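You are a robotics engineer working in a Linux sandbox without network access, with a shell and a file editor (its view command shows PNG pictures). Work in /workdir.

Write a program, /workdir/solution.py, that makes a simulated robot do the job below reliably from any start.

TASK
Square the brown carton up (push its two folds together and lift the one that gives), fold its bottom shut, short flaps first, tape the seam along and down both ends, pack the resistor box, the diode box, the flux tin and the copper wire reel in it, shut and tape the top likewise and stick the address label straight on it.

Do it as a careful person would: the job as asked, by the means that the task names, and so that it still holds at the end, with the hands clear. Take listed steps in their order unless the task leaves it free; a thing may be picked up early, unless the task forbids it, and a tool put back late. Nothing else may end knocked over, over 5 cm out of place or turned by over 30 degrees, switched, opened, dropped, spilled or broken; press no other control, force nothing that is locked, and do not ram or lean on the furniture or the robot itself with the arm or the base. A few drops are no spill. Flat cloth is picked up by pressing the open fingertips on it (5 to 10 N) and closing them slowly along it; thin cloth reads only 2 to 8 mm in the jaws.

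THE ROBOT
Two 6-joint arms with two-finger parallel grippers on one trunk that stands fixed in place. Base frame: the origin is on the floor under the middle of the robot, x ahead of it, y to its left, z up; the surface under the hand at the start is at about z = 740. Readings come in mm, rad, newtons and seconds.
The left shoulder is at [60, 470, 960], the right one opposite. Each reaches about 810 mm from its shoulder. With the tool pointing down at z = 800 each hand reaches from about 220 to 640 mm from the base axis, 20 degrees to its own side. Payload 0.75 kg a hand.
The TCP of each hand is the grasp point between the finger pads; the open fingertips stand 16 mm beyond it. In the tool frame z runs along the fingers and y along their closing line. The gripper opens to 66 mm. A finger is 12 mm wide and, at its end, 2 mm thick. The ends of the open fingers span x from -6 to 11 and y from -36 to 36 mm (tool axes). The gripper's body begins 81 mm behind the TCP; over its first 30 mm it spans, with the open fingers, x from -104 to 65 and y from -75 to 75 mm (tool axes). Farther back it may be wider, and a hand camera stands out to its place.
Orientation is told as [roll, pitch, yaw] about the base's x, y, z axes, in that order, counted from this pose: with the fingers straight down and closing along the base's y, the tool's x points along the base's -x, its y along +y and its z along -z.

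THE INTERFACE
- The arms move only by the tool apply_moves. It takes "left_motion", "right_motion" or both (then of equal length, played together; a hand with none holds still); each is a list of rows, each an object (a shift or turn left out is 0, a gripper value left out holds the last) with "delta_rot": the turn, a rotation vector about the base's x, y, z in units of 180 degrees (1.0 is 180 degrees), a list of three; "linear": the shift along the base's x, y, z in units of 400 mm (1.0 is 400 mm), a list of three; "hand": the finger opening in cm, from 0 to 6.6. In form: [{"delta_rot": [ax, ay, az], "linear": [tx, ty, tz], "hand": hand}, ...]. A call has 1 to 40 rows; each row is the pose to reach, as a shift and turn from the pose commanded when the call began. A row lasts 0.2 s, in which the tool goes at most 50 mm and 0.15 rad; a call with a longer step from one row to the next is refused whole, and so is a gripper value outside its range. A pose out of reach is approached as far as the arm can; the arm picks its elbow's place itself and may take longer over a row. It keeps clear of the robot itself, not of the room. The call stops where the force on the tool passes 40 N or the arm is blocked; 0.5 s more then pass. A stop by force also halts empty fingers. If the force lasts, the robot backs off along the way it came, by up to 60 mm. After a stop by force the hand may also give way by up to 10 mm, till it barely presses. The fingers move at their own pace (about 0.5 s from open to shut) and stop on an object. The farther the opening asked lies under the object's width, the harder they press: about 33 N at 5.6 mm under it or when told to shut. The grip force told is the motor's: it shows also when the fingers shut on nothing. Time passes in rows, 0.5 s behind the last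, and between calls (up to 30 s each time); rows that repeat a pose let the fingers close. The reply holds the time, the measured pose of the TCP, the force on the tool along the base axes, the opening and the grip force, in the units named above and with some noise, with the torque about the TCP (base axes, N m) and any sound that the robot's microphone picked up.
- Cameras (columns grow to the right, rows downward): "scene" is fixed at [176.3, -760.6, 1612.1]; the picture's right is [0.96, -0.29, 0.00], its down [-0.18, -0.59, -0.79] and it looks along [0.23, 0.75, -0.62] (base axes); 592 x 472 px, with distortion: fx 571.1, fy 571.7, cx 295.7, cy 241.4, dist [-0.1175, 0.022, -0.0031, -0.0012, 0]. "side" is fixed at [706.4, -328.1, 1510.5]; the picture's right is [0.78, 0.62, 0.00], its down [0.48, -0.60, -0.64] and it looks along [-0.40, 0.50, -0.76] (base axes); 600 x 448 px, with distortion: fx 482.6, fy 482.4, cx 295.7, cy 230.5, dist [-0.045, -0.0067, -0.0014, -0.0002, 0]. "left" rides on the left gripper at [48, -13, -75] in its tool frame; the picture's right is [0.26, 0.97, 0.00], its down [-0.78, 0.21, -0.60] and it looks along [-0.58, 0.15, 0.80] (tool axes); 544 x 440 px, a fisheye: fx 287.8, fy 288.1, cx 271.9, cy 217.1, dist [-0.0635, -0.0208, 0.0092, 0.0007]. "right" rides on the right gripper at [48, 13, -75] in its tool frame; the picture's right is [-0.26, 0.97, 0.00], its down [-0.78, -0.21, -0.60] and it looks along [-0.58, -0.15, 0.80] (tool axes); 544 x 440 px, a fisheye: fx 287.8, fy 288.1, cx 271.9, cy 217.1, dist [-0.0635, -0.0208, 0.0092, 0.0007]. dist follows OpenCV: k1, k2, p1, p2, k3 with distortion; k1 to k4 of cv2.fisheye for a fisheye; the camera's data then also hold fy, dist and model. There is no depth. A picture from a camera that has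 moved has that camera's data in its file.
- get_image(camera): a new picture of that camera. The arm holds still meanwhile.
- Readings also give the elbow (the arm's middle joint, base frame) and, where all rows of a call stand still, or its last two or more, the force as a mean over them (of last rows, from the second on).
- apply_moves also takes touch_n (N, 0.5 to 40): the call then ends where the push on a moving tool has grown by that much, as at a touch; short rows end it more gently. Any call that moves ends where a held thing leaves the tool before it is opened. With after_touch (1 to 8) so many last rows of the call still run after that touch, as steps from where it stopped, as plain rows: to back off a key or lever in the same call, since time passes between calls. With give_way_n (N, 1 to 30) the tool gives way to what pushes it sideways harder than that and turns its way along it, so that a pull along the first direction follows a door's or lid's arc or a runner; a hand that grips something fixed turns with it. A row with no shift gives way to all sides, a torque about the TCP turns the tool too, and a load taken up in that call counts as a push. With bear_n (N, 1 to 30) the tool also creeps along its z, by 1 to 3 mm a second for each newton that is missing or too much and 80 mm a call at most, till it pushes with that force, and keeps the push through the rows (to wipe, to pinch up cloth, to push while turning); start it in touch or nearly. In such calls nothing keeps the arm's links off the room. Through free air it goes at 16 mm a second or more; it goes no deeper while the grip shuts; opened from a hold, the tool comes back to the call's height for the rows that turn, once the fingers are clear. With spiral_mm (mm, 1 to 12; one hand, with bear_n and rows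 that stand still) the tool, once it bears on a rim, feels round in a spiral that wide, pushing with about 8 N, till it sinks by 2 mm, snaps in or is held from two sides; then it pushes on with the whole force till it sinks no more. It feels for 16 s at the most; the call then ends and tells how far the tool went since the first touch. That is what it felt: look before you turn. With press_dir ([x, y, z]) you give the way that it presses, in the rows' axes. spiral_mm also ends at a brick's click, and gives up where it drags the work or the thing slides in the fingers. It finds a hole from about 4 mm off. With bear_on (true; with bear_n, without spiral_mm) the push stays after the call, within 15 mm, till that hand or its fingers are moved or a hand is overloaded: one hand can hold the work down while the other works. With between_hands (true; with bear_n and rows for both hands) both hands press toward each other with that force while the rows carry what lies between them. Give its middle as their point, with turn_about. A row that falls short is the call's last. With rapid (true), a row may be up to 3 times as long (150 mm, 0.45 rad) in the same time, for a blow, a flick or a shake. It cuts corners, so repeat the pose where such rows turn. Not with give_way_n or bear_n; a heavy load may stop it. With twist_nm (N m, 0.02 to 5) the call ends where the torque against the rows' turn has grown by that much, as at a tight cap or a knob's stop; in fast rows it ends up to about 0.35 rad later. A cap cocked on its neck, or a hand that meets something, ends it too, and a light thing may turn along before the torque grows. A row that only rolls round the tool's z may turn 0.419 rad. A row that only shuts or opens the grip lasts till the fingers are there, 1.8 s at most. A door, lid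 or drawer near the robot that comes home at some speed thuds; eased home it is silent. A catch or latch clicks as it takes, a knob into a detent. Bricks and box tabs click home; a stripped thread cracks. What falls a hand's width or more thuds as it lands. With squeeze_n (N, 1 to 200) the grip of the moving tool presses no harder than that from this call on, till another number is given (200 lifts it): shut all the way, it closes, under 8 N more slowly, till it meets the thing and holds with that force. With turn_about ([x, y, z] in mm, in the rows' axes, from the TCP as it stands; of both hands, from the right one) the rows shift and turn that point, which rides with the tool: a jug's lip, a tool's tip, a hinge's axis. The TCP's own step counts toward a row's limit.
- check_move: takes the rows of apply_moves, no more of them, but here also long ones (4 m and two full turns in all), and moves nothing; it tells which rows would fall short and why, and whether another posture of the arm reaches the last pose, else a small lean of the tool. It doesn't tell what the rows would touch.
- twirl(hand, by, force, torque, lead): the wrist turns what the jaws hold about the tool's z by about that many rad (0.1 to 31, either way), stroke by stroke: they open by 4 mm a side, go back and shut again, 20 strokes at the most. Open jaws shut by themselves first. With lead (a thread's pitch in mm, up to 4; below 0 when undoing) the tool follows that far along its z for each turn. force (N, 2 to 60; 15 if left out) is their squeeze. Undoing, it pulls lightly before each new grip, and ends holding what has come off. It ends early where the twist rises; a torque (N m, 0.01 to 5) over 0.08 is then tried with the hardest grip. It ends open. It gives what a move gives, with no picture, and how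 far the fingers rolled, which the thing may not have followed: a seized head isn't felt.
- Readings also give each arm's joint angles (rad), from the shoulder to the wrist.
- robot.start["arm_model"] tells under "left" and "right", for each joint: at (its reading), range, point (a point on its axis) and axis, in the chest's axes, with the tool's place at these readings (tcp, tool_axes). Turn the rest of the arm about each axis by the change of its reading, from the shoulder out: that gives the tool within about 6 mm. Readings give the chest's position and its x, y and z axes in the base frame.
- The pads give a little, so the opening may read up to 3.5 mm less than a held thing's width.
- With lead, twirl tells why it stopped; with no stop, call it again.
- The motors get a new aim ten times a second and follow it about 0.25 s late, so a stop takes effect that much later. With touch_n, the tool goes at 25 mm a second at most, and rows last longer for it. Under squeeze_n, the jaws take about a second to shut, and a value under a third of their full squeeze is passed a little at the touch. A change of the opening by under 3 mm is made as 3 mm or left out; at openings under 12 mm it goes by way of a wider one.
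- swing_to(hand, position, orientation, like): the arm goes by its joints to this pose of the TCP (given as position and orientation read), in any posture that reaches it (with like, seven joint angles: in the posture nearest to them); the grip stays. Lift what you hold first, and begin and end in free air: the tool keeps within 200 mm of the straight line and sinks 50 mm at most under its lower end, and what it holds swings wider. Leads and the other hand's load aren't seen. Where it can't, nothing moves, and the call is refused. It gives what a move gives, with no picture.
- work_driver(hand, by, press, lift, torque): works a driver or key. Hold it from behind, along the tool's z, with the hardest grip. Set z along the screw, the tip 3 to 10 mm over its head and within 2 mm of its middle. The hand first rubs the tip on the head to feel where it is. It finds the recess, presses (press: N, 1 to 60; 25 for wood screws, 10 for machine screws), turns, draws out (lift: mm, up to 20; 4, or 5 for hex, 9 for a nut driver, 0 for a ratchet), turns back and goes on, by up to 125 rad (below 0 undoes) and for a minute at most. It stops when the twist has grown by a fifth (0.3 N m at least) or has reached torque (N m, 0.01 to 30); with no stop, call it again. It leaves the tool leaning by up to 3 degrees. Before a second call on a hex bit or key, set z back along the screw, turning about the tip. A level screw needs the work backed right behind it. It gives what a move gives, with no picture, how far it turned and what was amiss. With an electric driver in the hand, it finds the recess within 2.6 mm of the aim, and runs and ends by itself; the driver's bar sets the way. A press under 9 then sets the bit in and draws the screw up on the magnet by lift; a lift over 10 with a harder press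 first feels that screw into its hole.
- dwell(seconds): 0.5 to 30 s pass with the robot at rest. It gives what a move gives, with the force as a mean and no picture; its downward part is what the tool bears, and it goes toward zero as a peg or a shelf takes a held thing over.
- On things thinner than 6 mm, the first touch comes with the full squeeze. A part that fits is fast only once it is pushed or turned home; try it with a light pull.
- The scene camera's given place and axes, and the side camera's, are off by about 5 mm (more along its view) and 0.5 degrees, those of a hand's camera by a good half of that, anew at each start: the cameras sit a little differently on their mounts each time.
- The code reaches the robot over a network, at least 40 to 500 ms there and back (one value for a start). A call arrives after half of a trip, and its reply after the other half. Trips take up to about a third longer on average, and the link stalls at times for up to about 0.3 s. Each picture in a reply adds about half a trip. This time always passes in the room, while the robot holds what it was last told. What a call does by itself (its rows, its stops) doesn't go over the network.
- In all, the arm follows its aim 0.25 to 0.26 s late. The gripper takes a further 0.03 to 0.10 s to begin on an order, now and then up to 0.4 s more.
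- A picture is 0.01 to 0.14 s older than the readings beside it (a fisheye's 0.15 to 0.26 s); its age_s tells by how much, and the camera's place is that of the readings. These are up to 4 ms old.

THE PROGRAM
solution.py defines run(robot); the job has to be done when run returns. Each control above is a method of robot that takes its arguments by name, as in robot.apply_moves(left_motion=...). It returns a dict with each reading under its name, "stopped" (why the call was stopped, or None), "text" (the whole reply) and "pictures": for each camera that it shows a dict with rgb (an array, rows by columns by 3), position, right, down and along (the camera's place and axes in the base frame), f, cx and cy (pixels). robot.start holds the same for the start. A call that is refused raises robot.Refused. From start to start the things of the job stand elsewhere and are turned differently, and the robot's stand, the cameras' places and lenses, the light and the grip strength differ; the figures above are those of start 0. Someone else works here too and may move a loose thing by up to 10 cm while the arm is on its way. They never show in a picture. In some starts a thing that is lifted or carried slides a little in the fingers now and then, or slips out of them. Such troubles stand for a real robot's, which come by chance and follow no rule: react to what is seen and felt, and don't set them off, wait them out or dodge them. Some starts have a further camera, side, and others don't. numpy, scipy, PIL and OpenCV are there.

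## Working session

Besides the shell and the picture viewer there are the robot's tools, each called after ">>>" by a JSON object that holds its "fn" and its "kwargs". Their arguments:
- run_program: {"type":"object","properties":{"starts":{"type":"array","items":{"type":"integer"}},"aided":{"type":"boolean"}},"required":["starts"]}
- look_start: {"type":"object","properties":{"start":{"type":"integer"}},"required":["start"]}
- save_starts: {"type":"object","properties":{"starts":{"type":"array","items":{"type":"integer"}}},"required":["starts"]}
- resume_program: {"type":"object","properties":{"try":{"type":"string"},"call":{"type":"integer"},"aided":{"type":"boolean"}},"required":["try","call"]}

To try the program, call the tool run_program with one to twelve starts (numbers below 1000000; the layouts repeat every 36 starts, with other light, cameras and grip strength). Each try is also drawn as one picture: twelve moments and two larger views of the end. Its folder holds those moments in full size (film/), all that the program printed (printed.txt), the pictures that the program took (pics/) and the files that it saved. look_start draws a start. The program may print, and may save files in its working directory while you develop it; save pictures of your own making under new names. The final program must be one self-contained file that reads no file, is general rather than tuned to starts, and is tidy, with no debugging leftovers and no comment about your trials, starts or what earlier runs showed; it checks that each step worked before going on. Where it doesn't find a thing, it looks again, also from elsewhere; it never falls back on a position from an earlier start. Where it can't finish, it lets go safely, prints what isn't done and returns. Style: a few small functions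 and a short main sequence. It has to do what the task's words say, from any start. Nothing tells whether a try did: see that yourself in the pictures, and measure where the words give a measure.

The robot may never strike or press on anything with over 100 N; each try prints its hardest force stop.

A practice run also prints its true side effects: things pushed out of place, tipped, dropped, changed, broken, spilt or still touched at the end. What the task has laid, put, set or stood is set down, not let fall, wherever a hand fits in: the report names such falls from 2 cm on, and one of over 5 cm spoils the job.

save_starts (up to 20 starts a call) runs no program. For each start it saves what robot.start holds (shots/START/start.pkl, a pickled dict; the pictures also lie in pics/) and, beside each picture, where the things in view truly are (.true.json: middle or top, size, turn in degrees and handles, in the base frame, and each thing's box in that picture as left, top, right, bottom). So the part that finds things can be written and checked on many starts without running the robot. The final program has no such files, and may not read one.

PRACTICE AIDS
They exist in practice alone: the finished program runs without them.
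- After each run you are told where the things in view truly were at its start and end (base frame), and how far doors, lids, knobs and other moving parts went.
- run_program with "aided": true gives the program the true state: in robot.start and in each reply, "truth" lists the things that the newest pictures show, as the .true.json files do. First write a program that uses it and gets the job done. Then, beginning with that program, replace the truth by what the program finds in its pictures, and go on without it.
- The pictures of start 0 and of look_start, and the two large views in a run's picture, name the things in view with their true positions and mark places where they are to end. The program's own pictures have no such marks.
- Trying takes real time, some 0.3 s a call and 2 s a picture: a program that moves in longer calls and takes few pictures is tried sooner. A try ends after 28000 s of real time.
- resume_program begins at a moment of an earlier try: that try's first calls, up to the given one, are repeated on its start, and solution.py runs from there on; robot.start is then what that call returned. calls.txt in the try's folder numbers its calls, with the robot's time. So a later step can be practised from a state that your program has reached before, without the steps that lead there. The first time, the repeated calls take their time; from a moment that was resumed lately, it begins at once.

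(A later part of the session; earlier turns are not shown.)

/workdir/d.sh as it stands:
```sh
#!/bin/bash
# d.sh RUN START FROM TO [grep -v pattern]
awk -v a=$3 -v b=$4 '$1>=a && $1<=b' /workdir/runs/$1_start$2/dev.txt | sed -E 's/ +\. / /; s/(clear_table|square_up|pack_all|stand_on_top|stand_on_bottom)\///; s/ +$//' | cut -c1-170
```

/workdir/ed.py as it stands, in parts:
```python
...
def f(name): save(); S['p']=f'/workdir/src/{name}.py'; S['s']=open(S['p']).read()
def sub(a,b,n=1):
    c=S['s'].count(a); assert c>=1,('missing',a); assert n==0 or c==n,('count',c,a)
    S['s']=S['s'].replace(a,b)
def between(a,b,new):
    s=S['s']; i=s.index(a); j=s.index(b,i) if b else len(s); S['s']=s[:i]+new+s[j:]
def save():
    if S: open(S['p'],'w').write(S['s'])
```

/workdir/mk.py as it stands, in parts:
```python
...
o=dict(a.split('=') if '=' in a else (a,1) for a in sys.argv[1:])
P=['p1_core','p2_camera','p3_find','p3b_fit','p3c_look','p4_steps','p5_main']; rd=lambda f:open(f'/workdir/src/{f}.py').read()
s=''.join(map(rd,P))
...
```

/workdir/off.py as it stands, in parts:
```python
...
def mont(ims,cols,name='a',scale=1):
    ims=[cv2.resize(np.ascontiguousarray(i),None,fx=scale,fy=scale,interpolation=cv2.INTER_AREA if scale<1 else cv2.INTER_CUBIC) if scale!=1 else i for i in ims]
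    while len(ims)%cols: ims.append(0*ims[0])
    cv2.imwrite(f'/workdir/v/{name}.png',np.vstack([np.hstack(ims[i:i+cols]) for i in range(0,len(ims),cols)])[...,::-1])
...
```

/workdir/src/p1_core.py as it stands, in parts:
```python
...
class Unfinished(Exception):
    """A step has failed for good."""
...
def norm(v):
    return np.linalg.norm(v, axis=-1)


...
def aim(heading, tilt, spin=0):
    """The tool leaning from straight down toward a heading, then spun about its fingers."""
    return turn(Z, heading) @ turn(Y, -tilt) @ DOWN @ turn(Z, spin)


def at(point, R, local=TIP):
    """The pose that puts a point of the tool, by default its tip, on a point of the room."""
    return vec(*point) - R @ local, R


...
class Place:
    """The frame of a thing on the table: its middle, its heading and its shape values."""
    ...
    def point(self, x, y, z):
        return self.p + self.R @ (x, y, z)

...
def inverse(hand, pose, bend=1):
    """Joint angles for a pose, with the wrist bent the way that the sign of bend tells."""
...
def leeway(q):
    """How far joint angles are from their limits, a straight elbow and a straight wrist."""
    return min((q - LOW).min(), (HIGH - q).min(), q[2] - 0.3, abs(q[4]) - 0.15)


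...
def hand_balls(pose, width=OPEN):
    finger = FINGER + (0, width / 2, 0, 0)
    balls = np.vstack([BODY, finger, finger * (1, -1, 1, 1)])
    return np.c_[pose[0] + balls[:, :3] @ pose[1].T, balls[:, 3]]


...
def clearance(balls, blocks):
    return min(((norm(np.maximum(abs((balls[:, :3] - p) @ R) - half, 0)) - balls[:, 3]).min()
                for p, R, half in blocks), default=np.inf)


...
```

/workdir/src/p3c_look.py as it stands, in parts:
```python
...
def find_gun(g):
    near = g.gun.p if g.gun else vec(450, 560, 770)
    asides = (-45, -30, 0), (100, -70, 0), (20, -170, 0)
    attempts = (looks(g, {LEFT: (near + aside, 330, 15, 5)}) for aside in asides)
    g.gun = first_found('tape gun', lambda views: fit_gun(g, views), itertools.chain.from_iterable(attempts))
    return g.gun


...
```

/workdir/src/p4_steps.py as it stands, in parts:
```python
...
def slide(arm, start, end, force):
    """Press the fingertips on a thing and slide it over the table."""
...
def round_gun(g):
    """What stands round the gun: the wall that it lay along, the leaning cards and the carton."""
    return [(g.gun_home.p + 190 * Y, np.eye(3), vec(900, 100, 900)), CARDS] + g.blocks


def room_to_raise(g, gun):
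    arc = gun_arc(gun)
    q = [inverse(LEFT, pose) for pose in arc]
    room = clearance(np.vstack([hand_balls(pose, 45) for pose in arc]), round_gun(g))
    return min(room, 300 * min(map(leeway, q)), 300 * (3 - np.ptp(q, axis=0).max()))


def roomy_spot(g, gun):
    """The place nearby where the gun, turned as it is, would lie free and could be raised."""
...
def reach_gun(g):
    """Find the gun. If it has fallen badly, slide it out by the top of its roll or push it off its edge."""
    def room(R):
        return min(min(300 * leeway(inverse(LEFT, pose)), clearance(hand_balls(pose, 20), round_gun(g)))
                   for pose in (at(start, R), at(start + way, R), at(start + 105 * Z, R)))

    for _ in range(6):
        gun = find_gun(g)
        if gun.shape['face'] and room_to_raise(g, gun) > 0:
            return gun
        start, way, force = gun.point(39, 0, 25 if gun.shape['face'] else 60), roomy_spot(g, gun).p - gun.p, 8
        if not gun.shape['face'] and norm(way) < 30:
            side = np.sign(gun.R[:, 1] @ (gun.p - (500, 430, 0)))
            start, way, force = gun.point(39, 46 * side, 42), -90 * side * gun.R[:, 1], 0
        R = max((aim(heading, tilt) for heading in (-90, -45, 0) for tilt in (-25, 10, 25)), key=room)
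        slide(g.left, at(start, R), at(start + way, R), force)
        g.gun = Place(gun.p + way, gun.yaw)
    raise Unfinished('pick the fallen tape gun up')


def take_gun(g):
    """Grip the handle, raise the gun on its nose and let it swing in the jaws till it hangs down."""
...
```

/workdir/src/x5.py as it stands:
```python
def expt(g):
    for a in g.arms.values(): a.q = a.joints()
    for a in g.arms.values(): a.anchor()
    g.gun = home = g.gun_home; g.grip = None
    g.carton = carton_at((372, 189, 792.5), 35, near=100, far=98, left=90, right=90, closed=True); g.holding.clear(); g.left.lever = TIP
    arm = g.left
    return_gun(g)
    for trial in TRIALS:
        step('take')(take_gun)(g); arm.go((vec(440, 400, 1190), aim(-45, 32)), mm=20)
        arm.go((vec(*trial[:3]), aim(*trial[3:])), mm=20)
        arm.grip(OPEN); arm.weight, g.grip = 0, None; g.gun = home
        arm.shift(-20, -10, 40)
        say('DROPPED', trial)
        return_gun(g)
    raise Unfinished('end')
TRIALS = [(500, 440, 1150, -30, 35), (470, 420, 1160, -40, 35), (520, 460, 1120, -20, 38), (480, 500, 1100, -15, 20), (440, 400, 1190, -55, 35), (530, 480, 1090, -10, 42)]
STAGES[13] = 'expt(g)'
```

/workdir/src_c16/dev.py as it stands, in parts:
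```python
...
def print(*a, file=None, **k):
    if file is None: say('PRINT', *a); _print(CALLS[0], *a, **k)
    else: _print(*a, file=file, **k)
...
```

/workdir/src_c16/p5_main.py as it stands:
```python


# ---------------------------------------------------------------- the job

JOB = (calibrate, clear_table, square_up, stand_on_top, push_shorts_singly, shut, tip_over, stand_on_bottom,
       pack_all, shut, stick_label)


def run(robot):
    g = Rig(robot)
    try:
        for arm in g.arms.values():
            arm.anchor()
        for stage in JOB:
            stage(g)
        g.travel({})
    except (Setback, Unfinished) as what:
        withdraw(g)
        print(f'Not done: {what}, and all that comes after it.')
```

```bash
cd /workdir; grep -n -i "gun" src/p3b_fit.py src/p3c_look.py src/p1_core.py src/p5_main.py | head -60; ls runs/111_start1010/pics | tail -5; ls runs/111_start1010/film
```

```text
src/p3b_fit.py:106:# The tape gun from above: its handle, the roll on its hub, and the roller.
src/p3b_fit.py:108:GUN = ([rectangle(-89, -18, 15, 64, 11), circle(39, 9.5, 25, 36), circle(39, 9.5, 25, 53),
src/p3b_fit.py:112:# The gun when it has fallen on its face: the plate hides most of the roll.
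src/p3b_fit.py:113:UPSET_GUN = ([rectangle(-89, 18, 15, 64, 11), circle(39, -9.5, 23, 53, -160, -20, 10),
src/p3b_fit.py:117:# The gun when it has fallen on its edge.
src/p3b_fit.py:118:TIPPED_GUN = ([rectangle(-90, 0, 0, 62, 15), rectangle(39, 0, 30, 48, 24)],
src/p3b_fit.py:120:# The gun from below, as the hand that holds it sees it: the end of its plate, the handle and the roll.
src/p3b_fit.py:121:HELD_GUN = ([strokes([(-36.3, -33, -29), (-36.3, 23, -29), (-36.3, -33, -25.5), (-36.3, 23, -25.5),
src/p3b_fit.py:174:    """Points of the gun in the tool frame, for each way (its angle, the TCP's place on it) to hold it."""
src/p3b_fit.py:212:def fit_gun(g, views):
src/p3b_fit.py:213:    """The gun with its face up (1), down (-1) or to one side (0), or None."""
src/p3b_fit.py:214:    if not g.gun:
src/p3b_fit.py:215:        return locate(GUN, views, (300, 380, TABLE + 29), (650, 700), range(-40, 41, 8), 1, face=1)
src/p3b_fit.py:216:    for pattern, height, least, face in ((GUN, 29, 1, 1), (UPSET_GUN, 27, 0.8, -1), (TIPPED_GUN, 45, 0.6, 0)):
src/p3b_fit.py:217:        gun = locate(pattern, views, (280, 280, TABLE + height), (680, 700), range(-180, 180, 10), least, face=face)
src/p3b_fit.py:218:        if gun:
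src/p3b_fit.py:219:            return gun
src/p3b_fit.py:223:    """The angle that the gun has swung by in the jaws, and its roller in the tool frame."""
src/p3b_fit.py:225:    score = pattern_score(HELD_GUN, [view], lambda points, ways: p + in_hand(points, ways) @ R.T)
src/p3c_look.py:83:def find_gun(g):
src/p3c_look.py:84:    near = g.gun.p if g.gun else vec(450, 560, 770)
src/p3c_look.py:87:    g.gun = first_found('tape gun', lambda views: fit_gun(g, views), itertools.chain.from_iterable(attempts))
src/p3c_look.py:88:    return g.gun
src/p3c_look.py:91:def find_gun_in_hand(g):
src/p3c_look.py:93:    g.grip = first_found('tape gun', lambda view: fit_grip(g, view), views)
src/p1_core.py:355:        self.gun = self.gun_home = self.grip = None
989_left.png
992_left.json
992_left.png
995_left.json
995_left.png
00_0s.png
01_52s.png
02_114s.png
03_205s.png
04_327s.png
05_516s.png
06_712s.png
07_935s.png
08_1158s.png
09_1427s.png
10_1735s.png
11_2072s.png
```

```bash
cd /workdir; sed -n 100,125p src/p3b_fit.py; cat off.py | head -60; ./d.sh 111 1010 841 856 | cut -c1-170; ls runs/111_start1010/pics | tail -25 | tr '\n' ' '
```

```text
LABEL = ([rectangle(0, 0, 0, 57, 38)],
         [(rectangle(0, 0, 0, 52, 33), 'pale', True), (rectangle(0, 0, 0, 62, 43), 'pale', False)])
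SLITS = strokes([(-125, 35, 3), (-53, 35, 3), (53, 35, 3), (125, 35, 3)])
FLAT = ([rectangle(0, 0, 3, 127, 187), SLITS],
        [(SLITS, 'slit', True), (np.vstack([SLITS + 10 * Y, SLITS - 10 * Y, SLITS * (0.35, 1, 1)]), 'card', True)])
# The tape gun from above: its handle, the roll on its hub, and the roller.
ROLLER = vec(142.5, -51.5, 0)
GUN = ([rectangle(-89, -18, 15, 64, 11), circle(39, 9.5, 25, 36), circle(39, 9.5, 25, 53),
        circle(*ROLLER + 27 * Z, 11)],
       [(rectangle(-89, -18, 18, 59, 6), 'red', True), (circle(39, 9.5, 25, 30), 'red', True),
        (circle(39, 9.5, 25, 45), 'orange', True)])
# The gun when it has fallen on its face: the plate hides most of the roll.
UPSET_GUN = ([rectangle(-89, 18, 15, 64, 11), circle(39, -9.5, 23, 53, -160, -20, 10),
              strokes([(-36, 33, 29), (-36, -23, 29)])],
             [(rectangle(-95, 18, 18, 53, 6), 'red', True), (circle(39, -9.5, 23, 45, -140, -40, 8), 'orange', True),
              (circle(39, 15, 29, 15), 'red', False)])
# The gun when it has fallen on its edge.
TIPPED_GUN = ([rectangle(-90, 0, 0, 62, 15), rectangle(39, 0, 30, 48, 24)],
              [(rectangle(-90, 0, 0, 50, 4), 'red', True), (rectangle(39, 0, 50, 25, 12), 'orange', True)])
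# The gun from below, as the hand that holds it sees it: the end of its plate, the handle and the roll.
HELD_GUN = ([strokes([(-36.3, -33, -29), (-36.3, 23, -29), (-36.3, -33, -25.5), (-36.3, 23, -25.5),
                      (-36.3, 23, -29), (0, 23, -29), (-152, -25, -10), (-152, -11, -10),
                      (-145, -7.2, -11), (-45, -7.2, -11), (-145, -28.8, -11), (-45, -28.8, -11)]),
             circle(39, 9.5, 26, 53, 125, 188, 8), circle(39, 9.5, -23, 53.3, 90, 135, 4)],
            [(rectangle(-96, -18, -13, 51, 7), 'maroon', True), (circle(39, 9.5, 18, 53, 120, 165, 4), 'orange', True),
# offline helpers: from off import *
import sys,pickle,glob,time,numpy as np
np.set_printoptions(precision=1,suppress=True,linewidth=170)
for f in ('p1_core','p2_camera','p3_find','p3b_fit'): exec(compile(open(f'/workdir/src/{f}.py').read(),f,'exec'))
def log(run): return pickle.load(open(glob.glob(f'/workdir/runs/{run}/log.pkl')[0],'rb'))
def view(r):
    v=View(r['hand'],r['q'],r['picture']).correct(r['offsets'],r['mount']); v.rec=r; return v
def rich(x):
    if isinstance(x,tuple) and len(x)==4 and isinstance(x[0],str): return Place(x[1],x[2],**x[3])
    if isinstance(x,dict): return {k:rich(v) for k,v in x.items()}
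    return x
def mont(ims,cols,name='a',scale=1):
    ims=[cv2.resize(np.ascontiguousarray(i),None,fx=scale,fy=scale,interpolation=cv2.INTER_AREA if scale<1 else cv2.INTER_CUBIC) if scale!=1 else i for i in ims]
    while len(ims)%cols: ims.append(0*ims[0])
    cv2.imwrite(f'/workdir/v/{name}.png',np.vstack([np.hstack(ims[i:i+cols]) for i in range(0,len(ims),cols)])[...,::-1])
def line(im,v,a,b,col=(0,255,0),s=1):
    P=v.pixels(np.linspace(a,b,12)); cv2.polylines(im,[np.int32(((P+.5)*s-.5)*16)],False,col,1,cv2.LINE_AA,4)
def ortho(v,G,z,hx,hy,s=1):
    u,w=np.meshgrid(np.arange(-hx,hx,1/s)+.5/s,np.arange(hy,-hy,-1/s)-.5/s)
    return sample(v.rgb,v.pixels(G.p+np.stack([u,w,0*u+z],-1)@G.R.T)).copy()
import types,os
RUNS=[d.split('/')[-1] for d in sorted(glob.glob('/workdir/runs/0[89]*')+glob.glob('/workdir/runs/1*')) if os.path.exists(d+'/log.pkl') and open(d+'/dev.txt').read(400).count('STAGE 0') and d.split('/')[-1]>='085']
def blinds(L):
    B={}
    for h in HANDS:
        vs=[view(e['views'][0]) for e in L[:20] if e['views'][0]['hand']==h]; b=blind_spots(vs)
        B[h]=b,table_colour(vs,b)
    return B
def prep(e,B):
    vs=[view(r) for r in e['views']]
    for v in vs: prepare(v,*B[v.hand])
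    g=types.SimpleNamespace(**rich(e.get('prior',{}))); return g,vs
def sh(x):
    if x is None: return 'None'
    if isinstance(x,tuple): return 'a%.0f %s'%(x[0],x[1])
    return '%s y%.0f '%(x.p.round().astype(int),x.yaw)+' '.join(k[0]+(v[:2] if isinstance(v,str) else '%d'%v) for k,v in x.shape.items() if k not in('size','closed','tilt'))
def draw(im,v,pieces,col,s=1):
    for P in v.pixels(pieces): cv2.polylines(im,[np.int32(((P+.5)*s-.5)*16)],False,col,1,cv2.LINE_AA,4)
def drawbox(im,v,box,col,s=1):
    pl=carton_plates(box.shape); pc=in_sight(box.local(v.p),strokes(edges_of(pl)),pl); draw(im,v,box.p+pc@box.R.T,col,s)
def big(v,s): return cv2.resize(v.rgb,None,fx=s,fy=s,interpolation=cv2.INTER_CUBIC)
841 return_gun/is_home/find_gun gun TRUE 546,504,789 y-141 t90 GOT 560,495,785 y-139 f0 q81 7.0s
842 return_gun/take_gun/reach_gun/find_gun t1886 l 465,451,1009 e0,0,1 F7,1,3 w66
844 return_gun/take_gun/reach_gun/find_gun gun TRUE 546,504,789 y-141 t90 GOT 562,500,785 y-140 f0 q85 7.1s
845 return_gun/take_gun/reach_gun/slide t1898 l 532,474,951 e0,1,-1 F-6,0,-1 w20
846 return_gun/take_gun/reach_gun/slide t1899 l 529,475,864 e3,0,1 F1,0,3 w20
847 return_gun/take_gun/reach_gun/slide t1900 l 532,475,863 e0,0,2 F-6,-1,0 w20
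848 return_gun/take_gun/reach_gun/slide t1901 l 533,475,864 e-1,0,1 F5,1,0 w20
849 return_gun/take_gun/reach_gun/slide t1903 l 531,476,848 e1,-1,-3 F-3,0,15 w20
850 return_gun/take_gun/reach_gun/slide t1905 l 481,434,846 e4,1,-1 F2,2,8 w20
851 return_gun/take_gun/reach_gun/slide t1907 l 486,434,944 e-1,1,1 F0,0,-3 w20
852 return_gun/take_gun/reach_gun/find_gun t1910 l 421,418,1010 e-1,-1,0 F4,0,0 w66
854 return_gun/take_gun/reach_gun/find_gun gun TRUE 546,504,789 y-140 t90 GOT None q51 7.1s
855 return_gun/take_gun/reach_gun/find_gun t1920 l 426,388,1039 e0,-1,0 F-5,2,-3 w66
920_left.png 936_left.json 936_left.png 940_left.json 940_left.png 944_left.json 944_left.png 954_left.json 954_left.png 957_left.json 957_left.png 971_left.json 971_left.png 976_left.json 976_left.png 983_left.json 983_left.png 986_left.json 986_left.png 989_left.json 989_left.png 992_left.json 992_left.png 995_left.json 995_left.png 
```

```bash
cd /workdir; python3 -c "
from off import *
import cv2
fs=['920','936','940','944']
mont([cv2.imread('runs/111_start1010/pics/%s_left.png'%f)[...,::-1] for f in fs],2)
"
```

```text
(no output)
```

View /workdir/v/a.png

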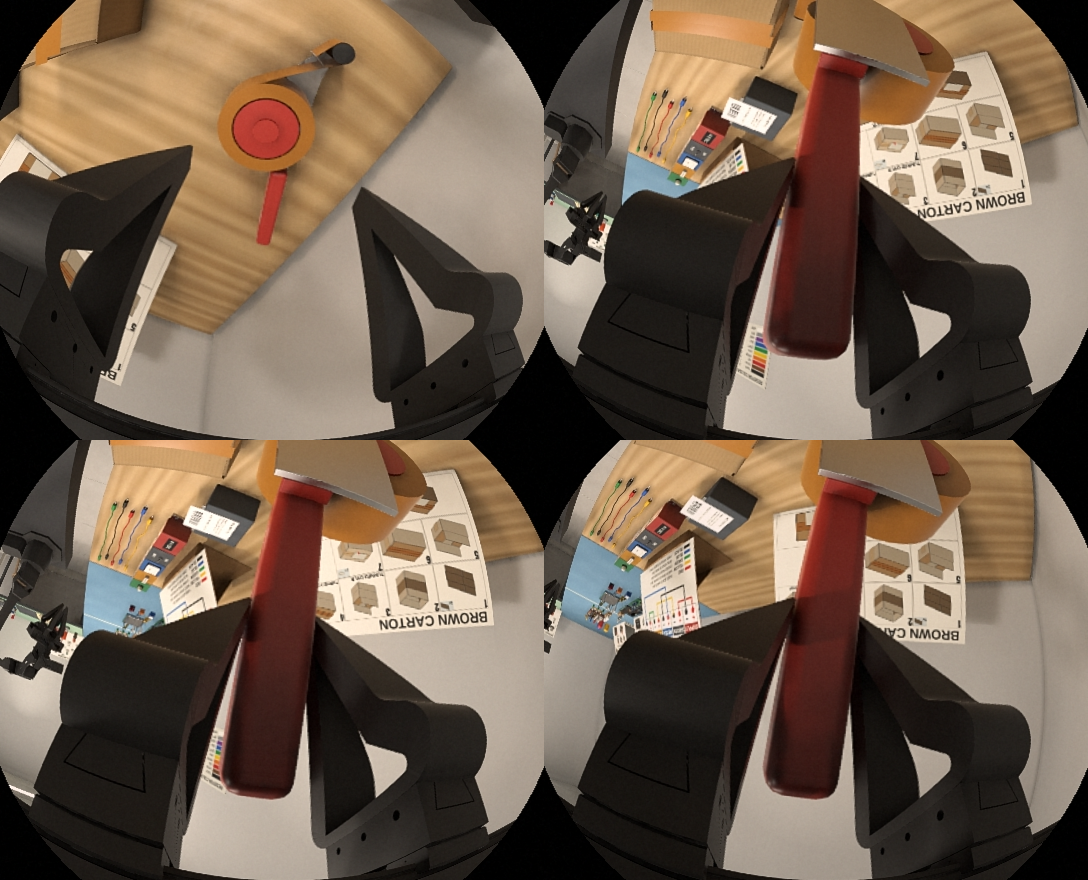

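```bash
cd /workdir; python3 -c "
from off import *
import cv2,glob
fs=sorted(glob.glob('runs/111_start1010/pics/*_left.png'),key=lambda f:int(f.split('/')[-1].split('_')[0]))[-4:]
print(fs)
mont([cv2.imread(f)[...,::-1] for f in fs],2)
"
```

```text
['runs/111_start1010/pics/1043_left.png', 'runs/111_start1010/pics/1046_left.png', 'runs/111_start1010/pics/1057_left.png', 'runs/111_start1010/pics/1060_left.png']
```

View /workdir/v/a.png

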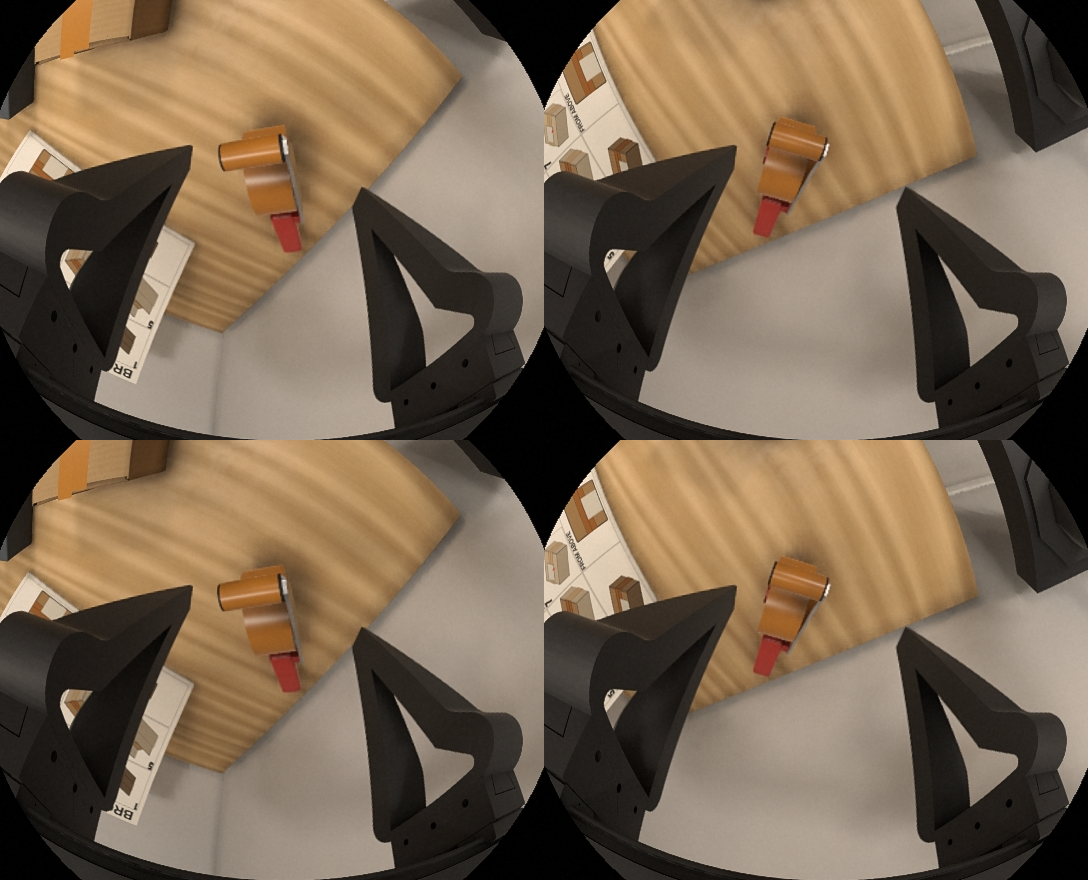

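```bash
cd /workdir; cat ed.py; python3 - <<'E'
from ed import *
sub('p4_steps', '''        start, way, force = gun.point(39, 0, 25 if gun.shape['face'] else 60), roomy_spot(g, gun).p - gun.p, 8
        if not gun.shape['face'] and norm(way) < 30:
            side = np.sign(gun.R[:, 1] @ (gun.p - (500, 430, 0)))
            start, way, force = gun.point(39, 46 * side, 42), -90 * side * gun.R[:, 1], 0
''', '''        if gun.shape['face']:
            start, way = gun.point(39, 0, 25), roomy_spot(g, gun).p - gun.p
        else:
            start, way = gun.point(39, 0, 60), -80 * np.sign(gun.R[:, 1] @ (gun.p - (500, 430, 0))) * gun.R[:, 1]
''')
sub('p4_steps', 'slide(g.left, at(start, R), at(start + way, R), force)', 'slide(g.left, at(start, R), at(start + way, R), 8)')
save()
E
grep -n "slide(" src/p4_steps.py; sed -n 1,60p mk.py; tail -3 runs/111_start1010/calls.txt; grep -n "" runs/111_start1010/calls.txt | sed -n 920,960p | cut -c1-100
```

```text
# from ed import *; f('p4_steps'); sub(a,b); between(a,b,new); save()
S={}
def f(name): save(); S['p']=f'/workdir/src/{name}.py'; S['s']=open(S['p']).read()
def sub(a,b,n=1):
    c=S['s'].count(a); assert c>=1,('missing',a); assert n==0 or c==n,('count',c,a)
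    S['s']=S['s'].replace(a,b)
def between(a,b,new):
    s=S['s']; i=s.index(a); j=s.index(b,i) if b else len(s); S['s']=s[:i]+new+s[j:]
def save():
    if S: open(S['p'],'w').write(S['s'])
104:def slide(arm, start, end, force):
121:        slide(g.arms[hand], at(top, R), at(top - 35 * label.R[:, 0], R), 6)
260:    slide(g.left, flat.pose((0, y, 3), aim(0, 0)), goal.pose((0, y, 3), aim(0, 0)), 10)
756:        slide(g.left, at(start, R), at(start + way, R), force)
# python3 mk.py [final] [stop=K] [real=carton,good] [quit] [resume=RUN:STAGE] [x=extra.py]
import sys,re,pickle,zlib,base64,glob
o=dict(a.split('=') if '=' in a else (a,1) for a in sys.argv[1:])
P=['p1_core','p2_camera','p3_find','p3b_fit','p3c_look','p4_steps','p5_main']; rd=lambda f:open(f'/workdir/src/{f}.py').read()
s=''.join(map(rd,P))
if 'final' not in o:
    s=s.replace("    if score(way[None], 3).max() >","    QUALITY[:] = score(way[None], 3)[:, 0]\n    if score(way[None], 3).max() >").replace("        if merit(box, views, doubt=0.48)","        QUALITY[:] = [merit(box, views) / (merit(box, views) - merit(box, views, doubt=1))]\n        if merit(box, views, doubt=0.48)")+"\nQUALITY = []\n"
    res=''
    if 'resume' in o:
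        SS=[]
        for one in o['resume'].split(','):
            run,st=one.split(':')
            for d in sorted(glob.glob(f'/workdir/runs/{run}')):
                S=pickle.load(open(d+'/states.pkl','rb')).get(int(st))
                if S: SS.append(S); print('resume',d.split('/')[-1],'call',S['call'])
        res=base64.b64encode(zlib.compress(pickle.dumps(SS))).decode()
    names=[n for n in re.findall(r'^def (\w+)',rd('p4_steps')+rd('p3c_look'),re.M) if n not in('require','step','first_found','looks','survey','look')]
    real=o.get('real','all'); real='carton,good,label,gun,grip,tape,packed,stuck' if real=='all' else real
    s+=f"\nSTOP={o.get('stop',99)}; REAL={real.split(',')}; QUIT={o.get('quit',0)}; TRACE={o.get('trace',0)}; STEPNAMES={set(names)}\nRESUME='{res}'\n"+rd('dev')
    if 'x' in o: s+='\n'+rd(o['x'])
compile(s,'s','exec'); open('/workdir/solution.py','w').write(s)
999 2067.9 s apply_moves
1000 2070.6 s apply_moves
1001 2072.0 s apply_moves
920:920 1854.4 s apply_moves
921:921 1855.5 s dwell
922:922 1855.7 s get_image
923:923 1865.5 s apply_moves
924:924 1866.6 s dwell
925:925 1866.7 s get_image
926:926 1876.1 s apply_moves
927:927 1877.3 s dwell
928:928 1877.4 s get_image
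929:929 1886.0 s apply_moves
930:930 1887.3 s dwell
931:931 1887.4 s get_image
932:932 1898.3 s apply_moves
933:933 1899.5 s apply_moves
934:934 1900.5 s apply_moves
935:935 1901.5 s apply_moves
936:936 1903.2 s apply_moves
937:937 1905.6 s apply_moves
938:938 1907.0 s apply_moves
939:939 1910.1 s apply_moves
940:940 1911.2 s dwell
941:941 1911.3 s get_image
942:942 1920.9 s apply_moves
943:943 1922.0 s dwell
944:944 1922.2 s get_image
945:945 1933.5 s apply_moves
946:946 1934.8 s apply_moves
947:947 1935.8 s apply_moves
948:948 1937.5 s apply_moves
949:949 1939.9 s apply_moves
950:950 1941.3 s apply_moves
951:951 1944.4 s apply_moves
952:952 1945.6 s dwell
953:953 1945.7 s get_image
954:954 1955.1 s apply_moves
955:955 1956.2 s dwell
956:956 1956.3 s get_image
957:957 1968.3 s apply_moves
958:958 1969.5 s apply_moves
959:959 1970.6 s apply_moves
960:960 1972.2 s apply_movesTraceback (most recent call last):
  File "<stdin>", line 2, in <module>
  File "/workdir/ed.py", line 5, in sub
    c=S['s'].count(a); assert c>=1,('missing',a); assert n==0 or c==n,('count',c,a)
      ~^^^^^
KeyError: 's'
```

```bash
cd /workdir; python3 - <<'E'
from ed import *
f('p4_steps')
sub('''        start, way, force = gun.point(39, 0, 25 if gun.shape['face'] else 60), roomy_spot(g, gun).p - gun.p, 8
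        if not gun.shape['face'] and norm(way) < 30:
            side = np.sign(gun.R[:, 1] @ (gun.p - (500, 430, 0)))
            start, way, force = gun.point(39, 46 * side, 42), -90 * side * gun.R[:, 1], 0
''', '''        if gun.shape['face']:
            start, way = gun.point(39, 0, 25), roomy_spot(g, gun).p - gun.p
        else:
            start, way = gun.point(39, 0, 60), -80 * np.sign(gun.R[:, 1] @ (gun.p - (500, 430, 0))) * gun.R[:, 1]
''')
sub('slide(g.left, at(start, R), at(start + way, R), force)', 'slide(g.left, at(start, R), at(start + way, R), 8)')
sub('slide it out by the top of its roll or push it off its edge', 'drag the top of its roll to topple it or to slide it out')
save()
E
grep -n "RESUME" -A8 src/dev.py | head -50
sed -i 's/^TRIALS = .*/TRIALS = [(520, 460, 1120, -20, 38), (480, 500, 1100, -15, 20), (440, 400, 1190, -55, 35), (530, 480, 1090, -10, 42), (470, 420, 1160, -40, 35), (450, 430, 1180, -45, 40)]/' src/x5.py
python3 mk.py quit=12 resume='110_start1010:13' x=x5
```

```text
145:        if RESUME:
146:            S = min(pickle.loads(zlib.decompress(base64.b64decode(RESUME))), key=lambda S: sum(norm(d['q'] - d['offsets'] - g.arms[h].joints()) for h, d in S['arms'].items()) + abs(S.get('t', g.last['t']) - g.last['t']) / 100); first = S['stage']; CALLS[0] = S['call']; CAMS[:] = S['cams']
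147-            vars(g).update(rich(S['g']))
148-            for h, d in S['arms'].items(): vars(g.arms[h]).update(d)
149-        else:
150-            CAMS[:] = list(robot.start['pictures'])
151-            for arm in g.arms.values(): arm.anchor()
152-        for k, stage in enumerate(STAGES):
153-            if k < first: continue
154-            STATES[k] = dict(state(g), stage=k); STATES[k] = pickle.loads(pickle.dumps(STATES[k])); say('STAGE', k, stage, 't%d' % g.last['t'])
resume 110_start1010 call 682
```

>>> {"fn": "resume_program", "kwargs": {"try": "111_start1010", "call": 922, "aided": true}}

```text
start 1010: the program ran to its end; ended at 2021 s after 65 calls; force stops 0; side effects: none; picture: runs/112_start1010/film.png
truly, at the start (base frame, mm): resistor box middle [321.0, 31.0, 755.0], turned 27.0 degrees; brown carton inside top [404.0, 357.0, 818.0], turned -88.0 degrees; diode box middle [442.0, 46.0, 754.0], turned -68.0 degrees; flux tin middle [444.0, -86.0, 753.0], turned -33.0 degrees; copper wire reel middle [354.0, -105.0, 756.0], turned 40.0 degrees; address label middle [545.0, -37.0, 815.0], turned -79.0 degrees; brown carton left bottom flap middle [363.0, 391.0, 748.0], turned to 0.0 degrees (shut 90.0, open 0.0); brown carton left wall middle [448.0, 393.0, 748.0], turned to 2.0 degrees (shut 90.0, open 0.0); brown carton front bottom flap middle [360.0, 356.0, 742.0], turned to 0.0 degrees (shut 90.0, open 0.0); red tape gun middle [456.0, 549.0, 769.0], turned -1.0 degrees; brown carton left top flap middle [533.0, 395.0, 748.0], turned to 0.0 degrees (shut 90.0, open 0.0); brown carton front top flap middle [538.0, 360.0, 742.0], turned to 0.0 degrees (shut 90.0, open 0.0); blue banana plug middle [391.0,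 -188.0, 746.0], turned 90.0 degrees; black banana plug middle [329.0, -191.0, 746.0], turned 90.0 degrees; label feeder middle [570.0, -32.0, 777.0], turned -79.0 degrees; brown carton right bottom flap middle [369.0, 171.0, 744.0], turned to -0.0 degrees (shut 90.0, open 0.0)
truly, at the end (base frame, mm): brown carton middle [386.0, 88.0, 792.0], turned -159.0 degrees; address label middle [545.0, -37.0, 815.0], turned -79.0 degrees; red tape gun middle [520.0, 390.0, 769.0], turned 128.0 degrees; brown carton left wall middle [460.0, 199.0, 792.0], turned to 87.5 degrees (shut 90.0, open 0.0); brown carton left top flap middle [425.0, 184.0, 834.0], turned to 98.2 degrees (shut 90.0, open 0.0); brown carton back wall middle [325.0, 229.0, 792.0], turned to 92.5 degrees (shut 90.0, open 0.0); brown carton back top flap middle [339.0, 193.0, 843.0], turned to 90.2 degrees (shut 90.0, open 0.0); green banana plug middle [298.0, -224.0, 746.0], turned 90.0 degrees; red banana plug middle [360.0, -226.0, 746.0], turned 90.0 degrees; black banana plug middle [329.0, -191.0, 746.0], turned 90.0 degrees; blue banana plug middle [391.0, -188.0, 746.0], turned 90.0 degrees; yellow banana plug middle [422.0, -222.0, 746.0], turned 90.0 degrees; brown carton front top flap middle [373.0, 123.0, 843.0], turned to 90.5 degrees (shut 90.0, open 0.0); brown carton right top flap middle [286.0, 133.0, 835.0], turned to 95.7 degrees (shut 90.0, open 0.0); carton leaflet middle [814.0, 223.0, 873.0], turned -102.0 degrees; brown carton right wall middle [251.0, 118.0, 792.0], turned to 87.5 degrees (shut 90.0, open 0.0)
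truly, parts that move: brown carton left bottom flap turns from 90 (shut) to 0 (open) degrees: 0 at the start, 0 to 89.7 on the way, 89.7 at the end; brown carton left wall turns from 90 (shut) to 0 (open) degrees: 2 at the start, 2 to 87.5 on the way, 87.5 at the end; brown carton front bottom flap turns from 90 (shut) to 0 (open) degrees: 0 at the start, 0 to 0 on the way, 0 at the end; brown carton left top flap turns from 90 (shut) to 0 (open) degrees: 0 at the start, 0 to 98.2 on the way, 98.2 at the end; brown carton front top flap turns from 90 (shut) to 0 (open) degrees: 0 at the start, 0 to 90.5 on the way, 90.5 at the end; brown carton right bottom flap turns from 90 (shut) to 0 (open) degrees: -0 at the start, -0 to -0 on the way, -0 at the end; brown carton back top flap turns from 90 (shut) to 0 (open) degrees: 90.2 at the start, 90.2 to 90.2 on the way, 90.2 at the end; brown carton right top flap turns from 90 (shut) to 0 (open) degrees: 95.7 at the start, 95.7 to 95.7 on the way, 95.7 at the end
747 Not done: pick the fallen tape gun up stage 13
```

```bash
cd /workdir; ./d.sh 112 1010 0 3000 | cut -c1-150 | head -70
```

```text
682 STAGE 13 expt(g) t1855
683  t1856 l 380,472,1024 e0,0,0 F0,-1,0 w66
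684  t1856 r 291,-299,1037 e0,0,0 F0,0,-1 w20
685 return_gun/is_home/find_gun t1859 l 373,502,993 e0,0,2 F5,0,2 w66
687 return_gun/is_home/find_gun gun TRUE 573,408,789 y129 t90 GOT None q1 7.0s
688 return_gun/is_home/find_gun t1869 l 380,472,1023 e0,-1,0 F-4,0,-3 w66
690 return_gun/is_home/find_gun gun TRUE 573,408,789 y129 t90 GOT 590,401,785 y127 f0 q85 7.8s
691 return_gun/take_gun/reach_gun/find_gun t1880 l 495,357,1011 e0,0,-1 F-6,1,-2 w66
693 return_gun/take_gun/reach_gun/find_gun gun TRUE 573,408,789 y129 t90 GOT 586,406,785 y127 f0 q74 7.9s
694 return_gun/take_gun/reach_gun/slide t1891 r 290,-300,1030 e0,0,0 F0,0,1 w20
695 return_gun/take_gun/reach_gun/slide t1894 l 562,437,950 e1,0,0 F3,0,3 w20
696 return_gun/take_gun/reach_gun/slide t1895 l 562,438,867 e1,-1,-2 F2,0,3 w20
697 return_gun/take_gun/reach_gun/slide t1896 l 564,436,864 e-1,0,1 F-6,0,0 w20
698 return_gun/take_gun/reach_gun/slide t1898 l 562,436,850 e0,1,-5 F-4,2,21 w20
699 return_gun/take_gun/reach_gun/slide t1901 l 499,387,850 e0,1,-5 F9,3,9 w21
700 return_gun/take_gun/reach_gun/slide t1902 l 500,387,942 e0,1,3 F-1,0,-3 w20
701 return_gun/take_gun/reach_gun/find_gun t1906 l 428,315,1011 e-1,-1,0 F0,1,-4 w66
703 return_gun/take_gun/reach_gun/find_gun gun TRUE 515,360,789 y133 t90 GOT 527,358,785 y131 f0 q72 7.8s
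704 return_gun/take_gun/reach_gun/slide t1919 l 501,386,951 e1,2,-1 F1,0,2 w20
705 return_gun/take_gun/reach_gun/slide t1920 l 501,388,866 e0,0,-1 F0,0,2 w20
706 return_gun/take_gun/reach_gun/slide t1922 l 500,388,850 e1,0,-5 F-5,2,21 w20
707 return_gun/take_gun/reach_gun/slide t1925 l 565,441,850 e-3,-1,-5 F-9,-2,13 w21
708 return_gun/take_gun/reach_gun/slide t1927 l 562,441,946 e0,-1,-1 F0,0,-3 w20
709 return_gun/take_gun/reach_gun/find_gun t1930 l 494,367,1011 e-1,-1,-1 F-1,0,-2 w66
711 return_gun/take_gun/reach_gun/find_gun gun TRUE 578,404,789 y123 t90 GOT 590,399,785 y115 f0 q72 8.0s
712 return_gun/take_gun/reach_gun/slide t1942 l 572,434,946 e2,1,4 F-1,0,2 w21
713 return_gun/take_gun/reach_gun/slide t1944 l 573,435,865 e1,0,0 F2,0,2 w21
714 return_gun/take_gun/reach_gun/slide t1945 l 571,435,850 e3,0,-5 F-4,2,24 w21
715 return_gun/take_gun/reach_gun/slide t1948 l 493,402,842 e7,-1,3 F6,2,4 w21
716 return_gun/take_gun/reach_gun/slide t1950 l 501,401,945 e0,1,0 F0,0,-4 w21
717 return_gun/take_gun/reach_gun/find_gun t1954 l 423,323,1011 e0,0,0 F0,1,-4 w66
719 return_gun/take_gun/reach_gun/find_gun gun TRUE 548,346,789 y134 t90 GOT None q52 7.2s
720 return_gun/take_gun/reach_gun/find_gun t1964 l 429,293,1039 e0,0,0 F-6,2,-4 w66
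722 return_gun/take_gun/reach_gun/find_gun gun TRUE 548,346,789 y134 t90 GOT 559,343,785 y127 f0 q74 4.6s
723 return_gun/take_gun/reach_gun/slide t1973 l 534,374,951 e2,1,-1 F0,0,2 w20
724 return_gun/take_gun/reach_gun/slide t1974 l 535,375,866 e1,-1,-1 F2,-1,2 w20
725 return_gun/take_gun/reach_gun/slide t1975 l 537,375,864 e-2,-1,1 F-5,0,1 w20
726 return_gun/take_gun/reach_gun/slide t1976 l 535,373,864 e0,1,1 F6,-1,-2 w20
727 return_gun/take_gun/reach_gun/slide t1977 l 534,374,851 e2,0,-6 F-4,1,19 w20
728 return_gun/take_gun/reach_gun/slide t1980 l 600,421,851 e-1,1,-6 F-11,-2,14 w20
729 return_gun/take_gun/reach_gun/slide t1982 l 600,423,946 e-1,0,-1 F-2,0,-3 w20
730 return_gun/take_gun/reach_gun/find_gun t1984 l 529,347,1009 e0,1,1 F-8,2,-3 w66
732 return_gun/take_gun/reach_gun/find_gun gun TRUE 617,391,789 y131 t90 GOT 630,388,785 y128 f0 q70 4.4s
733 return_gun/take_gun/reach_gun/slide t1992 l 604,418,948 e2,1,2 F5,-1,1 w20
734 return_gun/take_gun/reach_gun/slide t1993 l 605,419,866 e1,-1,-1 F2,0,2 w20
735 return_gun/take_gun/reach_gun/slide t1994 l 606,420,864 e1,-1,1 F2,0,3 w20
736 return_gun/take_gun/reach_gun/slide t1996 l 605,420,851 e1,-2,-6 F-4,1,21 w20
737 return_gun/take_gun/reach_gun/slide t1999 l 533,367,831 e10,2,14 F6,-1,-2 w20
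738 return_gun/take_gun/reach_gun/slide t2000 l 545,367,944 e-1,2,1 F0,0,-3 w20
739 return_gun/take_gun/reach_gun/find_gun t2003 l 472,295,1011 e1,0,0 F-6,4,-2 w66
741 return_gun/take_gun/reach_gun/find_gun gun TRUE 581,373,767 y126 t176 GOT 595,365,767 y122 f-1 q109 3.4s
742 return_gun/take_gun/reach_gun/slide t2012 l 573,398,898 e1,0,-1 F0,0,3 w20
743 return_gun/take_gun/reach_gun/slide t2013 l 573,399,813 e1,-1,-1 F2,0,3 w20
744 return_gun/take_gun/reach_gun/slide t2014 l 575,398,811 e-1,-1,1 F-4,-1,1 w20
745 return_gun/take_gun/reach_gun/slide t2016 l 577,400,803 e-3,-3,-11 F-5,2,24 w20
746 return_gun/take_gun/reach_gun/slide t2019 l 514,417,803 e-4,1,-11 F8,-1,11 w20
747 return_gun/take_gun/reach_gun/slide t2020 l 508,418,891 e2,0,1 F-1,0,-3 w20
747 PRINT Not done: pick the fallen tape gun up stage 13
```

```bash
cd /workdir; grep -n "^def clearance" -A12 src/p1_core.py; grep -n "^def hand_balls" -A14 src/p1_core.py; python3 - <<'E'
from ed import *
f('p4_steps')
between('def reach_gun(g):', 'def take_gun(g):', '''def gun_move(g, gun):
    """Where to touch a gun that has fallen badly, the way to go from there and how hard to press."""
    if gun.shape['face']:
        return gun.point(39, 0, 25), roomy_spot(g, gun).p - gun.p, 8
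    outward = gun.R[:, 1] * np.sign(gun.R[:, 1] @ (gun.p - (500, 430, 0)))
    beside = gun.point(39, 0, 42) + 46 * outward
    if clearance(np.r_[beside, 40][None], round_gun(g)) > 0:
        return beside, -90 * outward, 0
    return gun.point(39, 0, 60), -60 * outward, 8


def reach_gun(g):
    """Find the gun. If it has fallen badly, slide it out by the top of its roll or push it off its edge."""
    def room(R):
        return min(min(300 * leeway(inverse(LEFT, pose)), clearance(hand_balls(pose, 20), round_gun(g)))
                   for pose in (at(start, R), at(start + way, R), at(start + 105 * Z, R)))

    for _ in range(8):
        gun = find_gun(g)
        if gun.shape['face'] and room_to_raise(g, gun) > 0:
            return gun
        start, way, force = gun_move(g, gun)
        R = max((aim(heading, tilt) for heading in (-90, -45, 0) for tilt in (-25, 10, 25)), key=room)
        slide(g.left, at(start, R), at(start + way, R), force)
        g.gun = Place(gun.p + way, gun.yaw)
    raise Unfinished('pick the fallen tape gun up')


''')
save()
E
python3 mk.py quit=12 resume='110_start1010:13' x=x5
```

```text
192:def clearance(balls, blocks):
193-    return min(((norm(np.maximum(abs((balls[:, :3] - p) @ R) - half, 0)) - balls[:, 3]).min()
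194-                for p, R, half in blocks), default=np.inf)
195-
196-
197-def joint_path(knots, step):
198-    return np.vstack([np.linspace(a, b, int(abs(b - a).max() / step) + 2)[1:]
199-                      for a, b in zip(knots, knots[1:])])
200-
201-
202-def route(room, start, goal):
203-    """Knots in joint space from start to goal, bent where room(q) tells of too little clearance."""
204-    def cost(knots):
167:def hand_balls(pose, width=OPEN):
168-    finger = FINGER + (0, width / 2, 0, 0)
169-    balls = np.vstack([BODY, finger, finger * (1, -1, 1, 1)])
170-    return np.c_[pose[0] + balls[:, :3] @ pose[1].T, balls[:, 3]]
171-
172-
173-def arm_balls(hand, q):
174-    axes, points, p, R = chain(hand, q)
175-    upper = points[2] - points[0]
176-    corner = points[0] + 0.96 * upper - 0.19 * np.cross(axes[1], upper)
177-    links = np.vstack([np.linspace(points[3], points[2], 7), corner, (corner + points[0]) / 2])
178-    return np.vstack([hand_balls((p, R)), np.c_[links, np.full(len(links), 40)]])
179-
180-
181-# ---------------------------------------------------------------- free paths
resume 110_start1010 call 682
```

>>> {"fn": "resume_program", "kwargs": {"try": "111_start1010", "call": 922, "aided": true}}

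```text
start 1010: the program ran to its end; ended at 2049 s after 82 calls; force stops 0; side effects: none; picture: runs/113_start1010/film.png
truly, at the start (base frame, mm): resistor box middle [321.0, 31.0, 755.0], turned 27.0 degrees; brown carton inside top [404.0, 357.0, 818.0], turned -88.0 degrees; diode box middle [442.0, 46.0, 754.0], turned -68.0 degrees; flux tin middle [444.0, -86.0, 753.0], turned -33.0 degrees; copper wire reel middle [354.0, -105.0, 756.0], turned 40.0 degrees; address label middle [545.0, -37.0, 815.0], turned -79.0 degrees; brown carton left bottom flap middle [363.0, 391.0, 748.0], turned to 0.0 degrees (shut 90.0, open 0.0); brown carton left wall middle [448.0, 393.0, 748.0], turned to 2.0 degrees (shut 90.0, open 0.0); brown carton front bottom flap middle [360.0, 356.0, 742.0], turned to 0.0 degrees (shut 90.0, open 0.0); red tape gun middle [456.0, 549.0, 769.0], turned -1.0 degrees; brown carton left top flap middle [533.0, 395.0, 748.0], turned to 0.0 degrees (shut 90.0, open 0.0); brown carton front top flap middle [538.0, 360.0, 742.0], turned to 0.0 degrees (shut 90.0, open 0.0); blue banana plug middle [391.0, -188.0, 746.0], turned 90.0 degrees; black banana plug middle [329.0, -191.0, 746.0], turned 90.0 degrees; label feeder middle [570.0, -32.0, 777.0], turned -79.0 degrees; brown carton right bottom flap middle [369.0, 171.0, 744.0], turned to -0.0 degrees (shut 90.0, open 0.0)
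truly, at the end (base frame, mm): brown carton middle [386.0, 88.0, 792.0], turned -159.0 degrees; address label middle [545.0, -37.0, 815.0], turned -79.0 degrees; red tape gun middle [508.0, 470.0, 789.0], turned -176.0 degrees; brown carton left top flap middle [425.0, 184.0, 834.0], turned to 98.2 degrees (shut 90.0, open 0.0); brown carton left wall middle [460.0, 199.0, 792.0], turned to 87.5 degrees (shut 90.0, open 0.0); brown carton back top flap middle [339.0, 193.0, 843.0], turned to 90.2 degrees (shut 90.0, open 0.0); brown carton back wall middle [325.0, 229.0, 792.0], turned to 92.5 degrees (shut 90.0, open 0.0); green banana plug middle [298.0, -224.0, 746.0], turned 90.0 degrees; red banana plug middle [360.0, -226.0, 746.0], turned 90.0 degrees; black banana plug middle [329.0, -191.0, 746.0], turned 90.0 degrees; blue banana plug middle [391.0, -188.0, 746.0], turned 90.0 degrees; yellow banana plug middle [422.0, -222.0, 746.0], turned 90.0 degrees; brown carton front top flap middle [373.0, 123.0, 843.0], turned to 90.5 degrees (shut 90.0, open 0.0); brown carton right top flap middle [286.0, 133.0, 835.0], turned to 95.7 degrees (shut 90.0, open 0.0); carton leaflet middle [810.0, 225.0, 873.0], turned -101.0 degrees; brown carton right wall middle [251.0, 118.0, 792.0], turned to 87.5 degrees (shut 90.0, open 0.0)
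truly, parts that move: brown carton left bottom flap turns from 90 (shut) to 0 (open) degrees: 0 at the start, 0 to 0 on the way, 0 at the end; brown carton left wall turns from 90 (shut) to 0 (open) degrees: 2 at the start, 2 to 87.5 on the way, 87.5 at the end; brown carton front bottom flap turns from 90 (shut) to 0 (open) degrees: 0 at the start, 0 to 0 on the way, 0 at the end; brown carton left top flap turns from 90 (shut) to 0 (open) degrees: 0 at the start, 0 to 98.2 on the way, 98.2 at the end; brown carton front top flap turns from 90 (shut) to 0 (open) degrees: 0 at the start, 0 to 90.5 on the way, 90.5 at the end; brown carton right bottom flap turns from 90 (shut) to 0 (open) degrees: -0 at the start, -0 to -0 on the way, -0 at the end; brown carton back top flap turns from 90 (shut) to 0 (open) degrees: 90.2 at the start, 90.2 to 90.2 on the way, 90.2 at the end; brown carton back wall turns from 90 (shut) to 0 (open) degrees: 92.5 at the start, 92.5 to 92.5 on the way, 92.5 at the end
764 Not done: pick the fallen tape gun up stage 13
```

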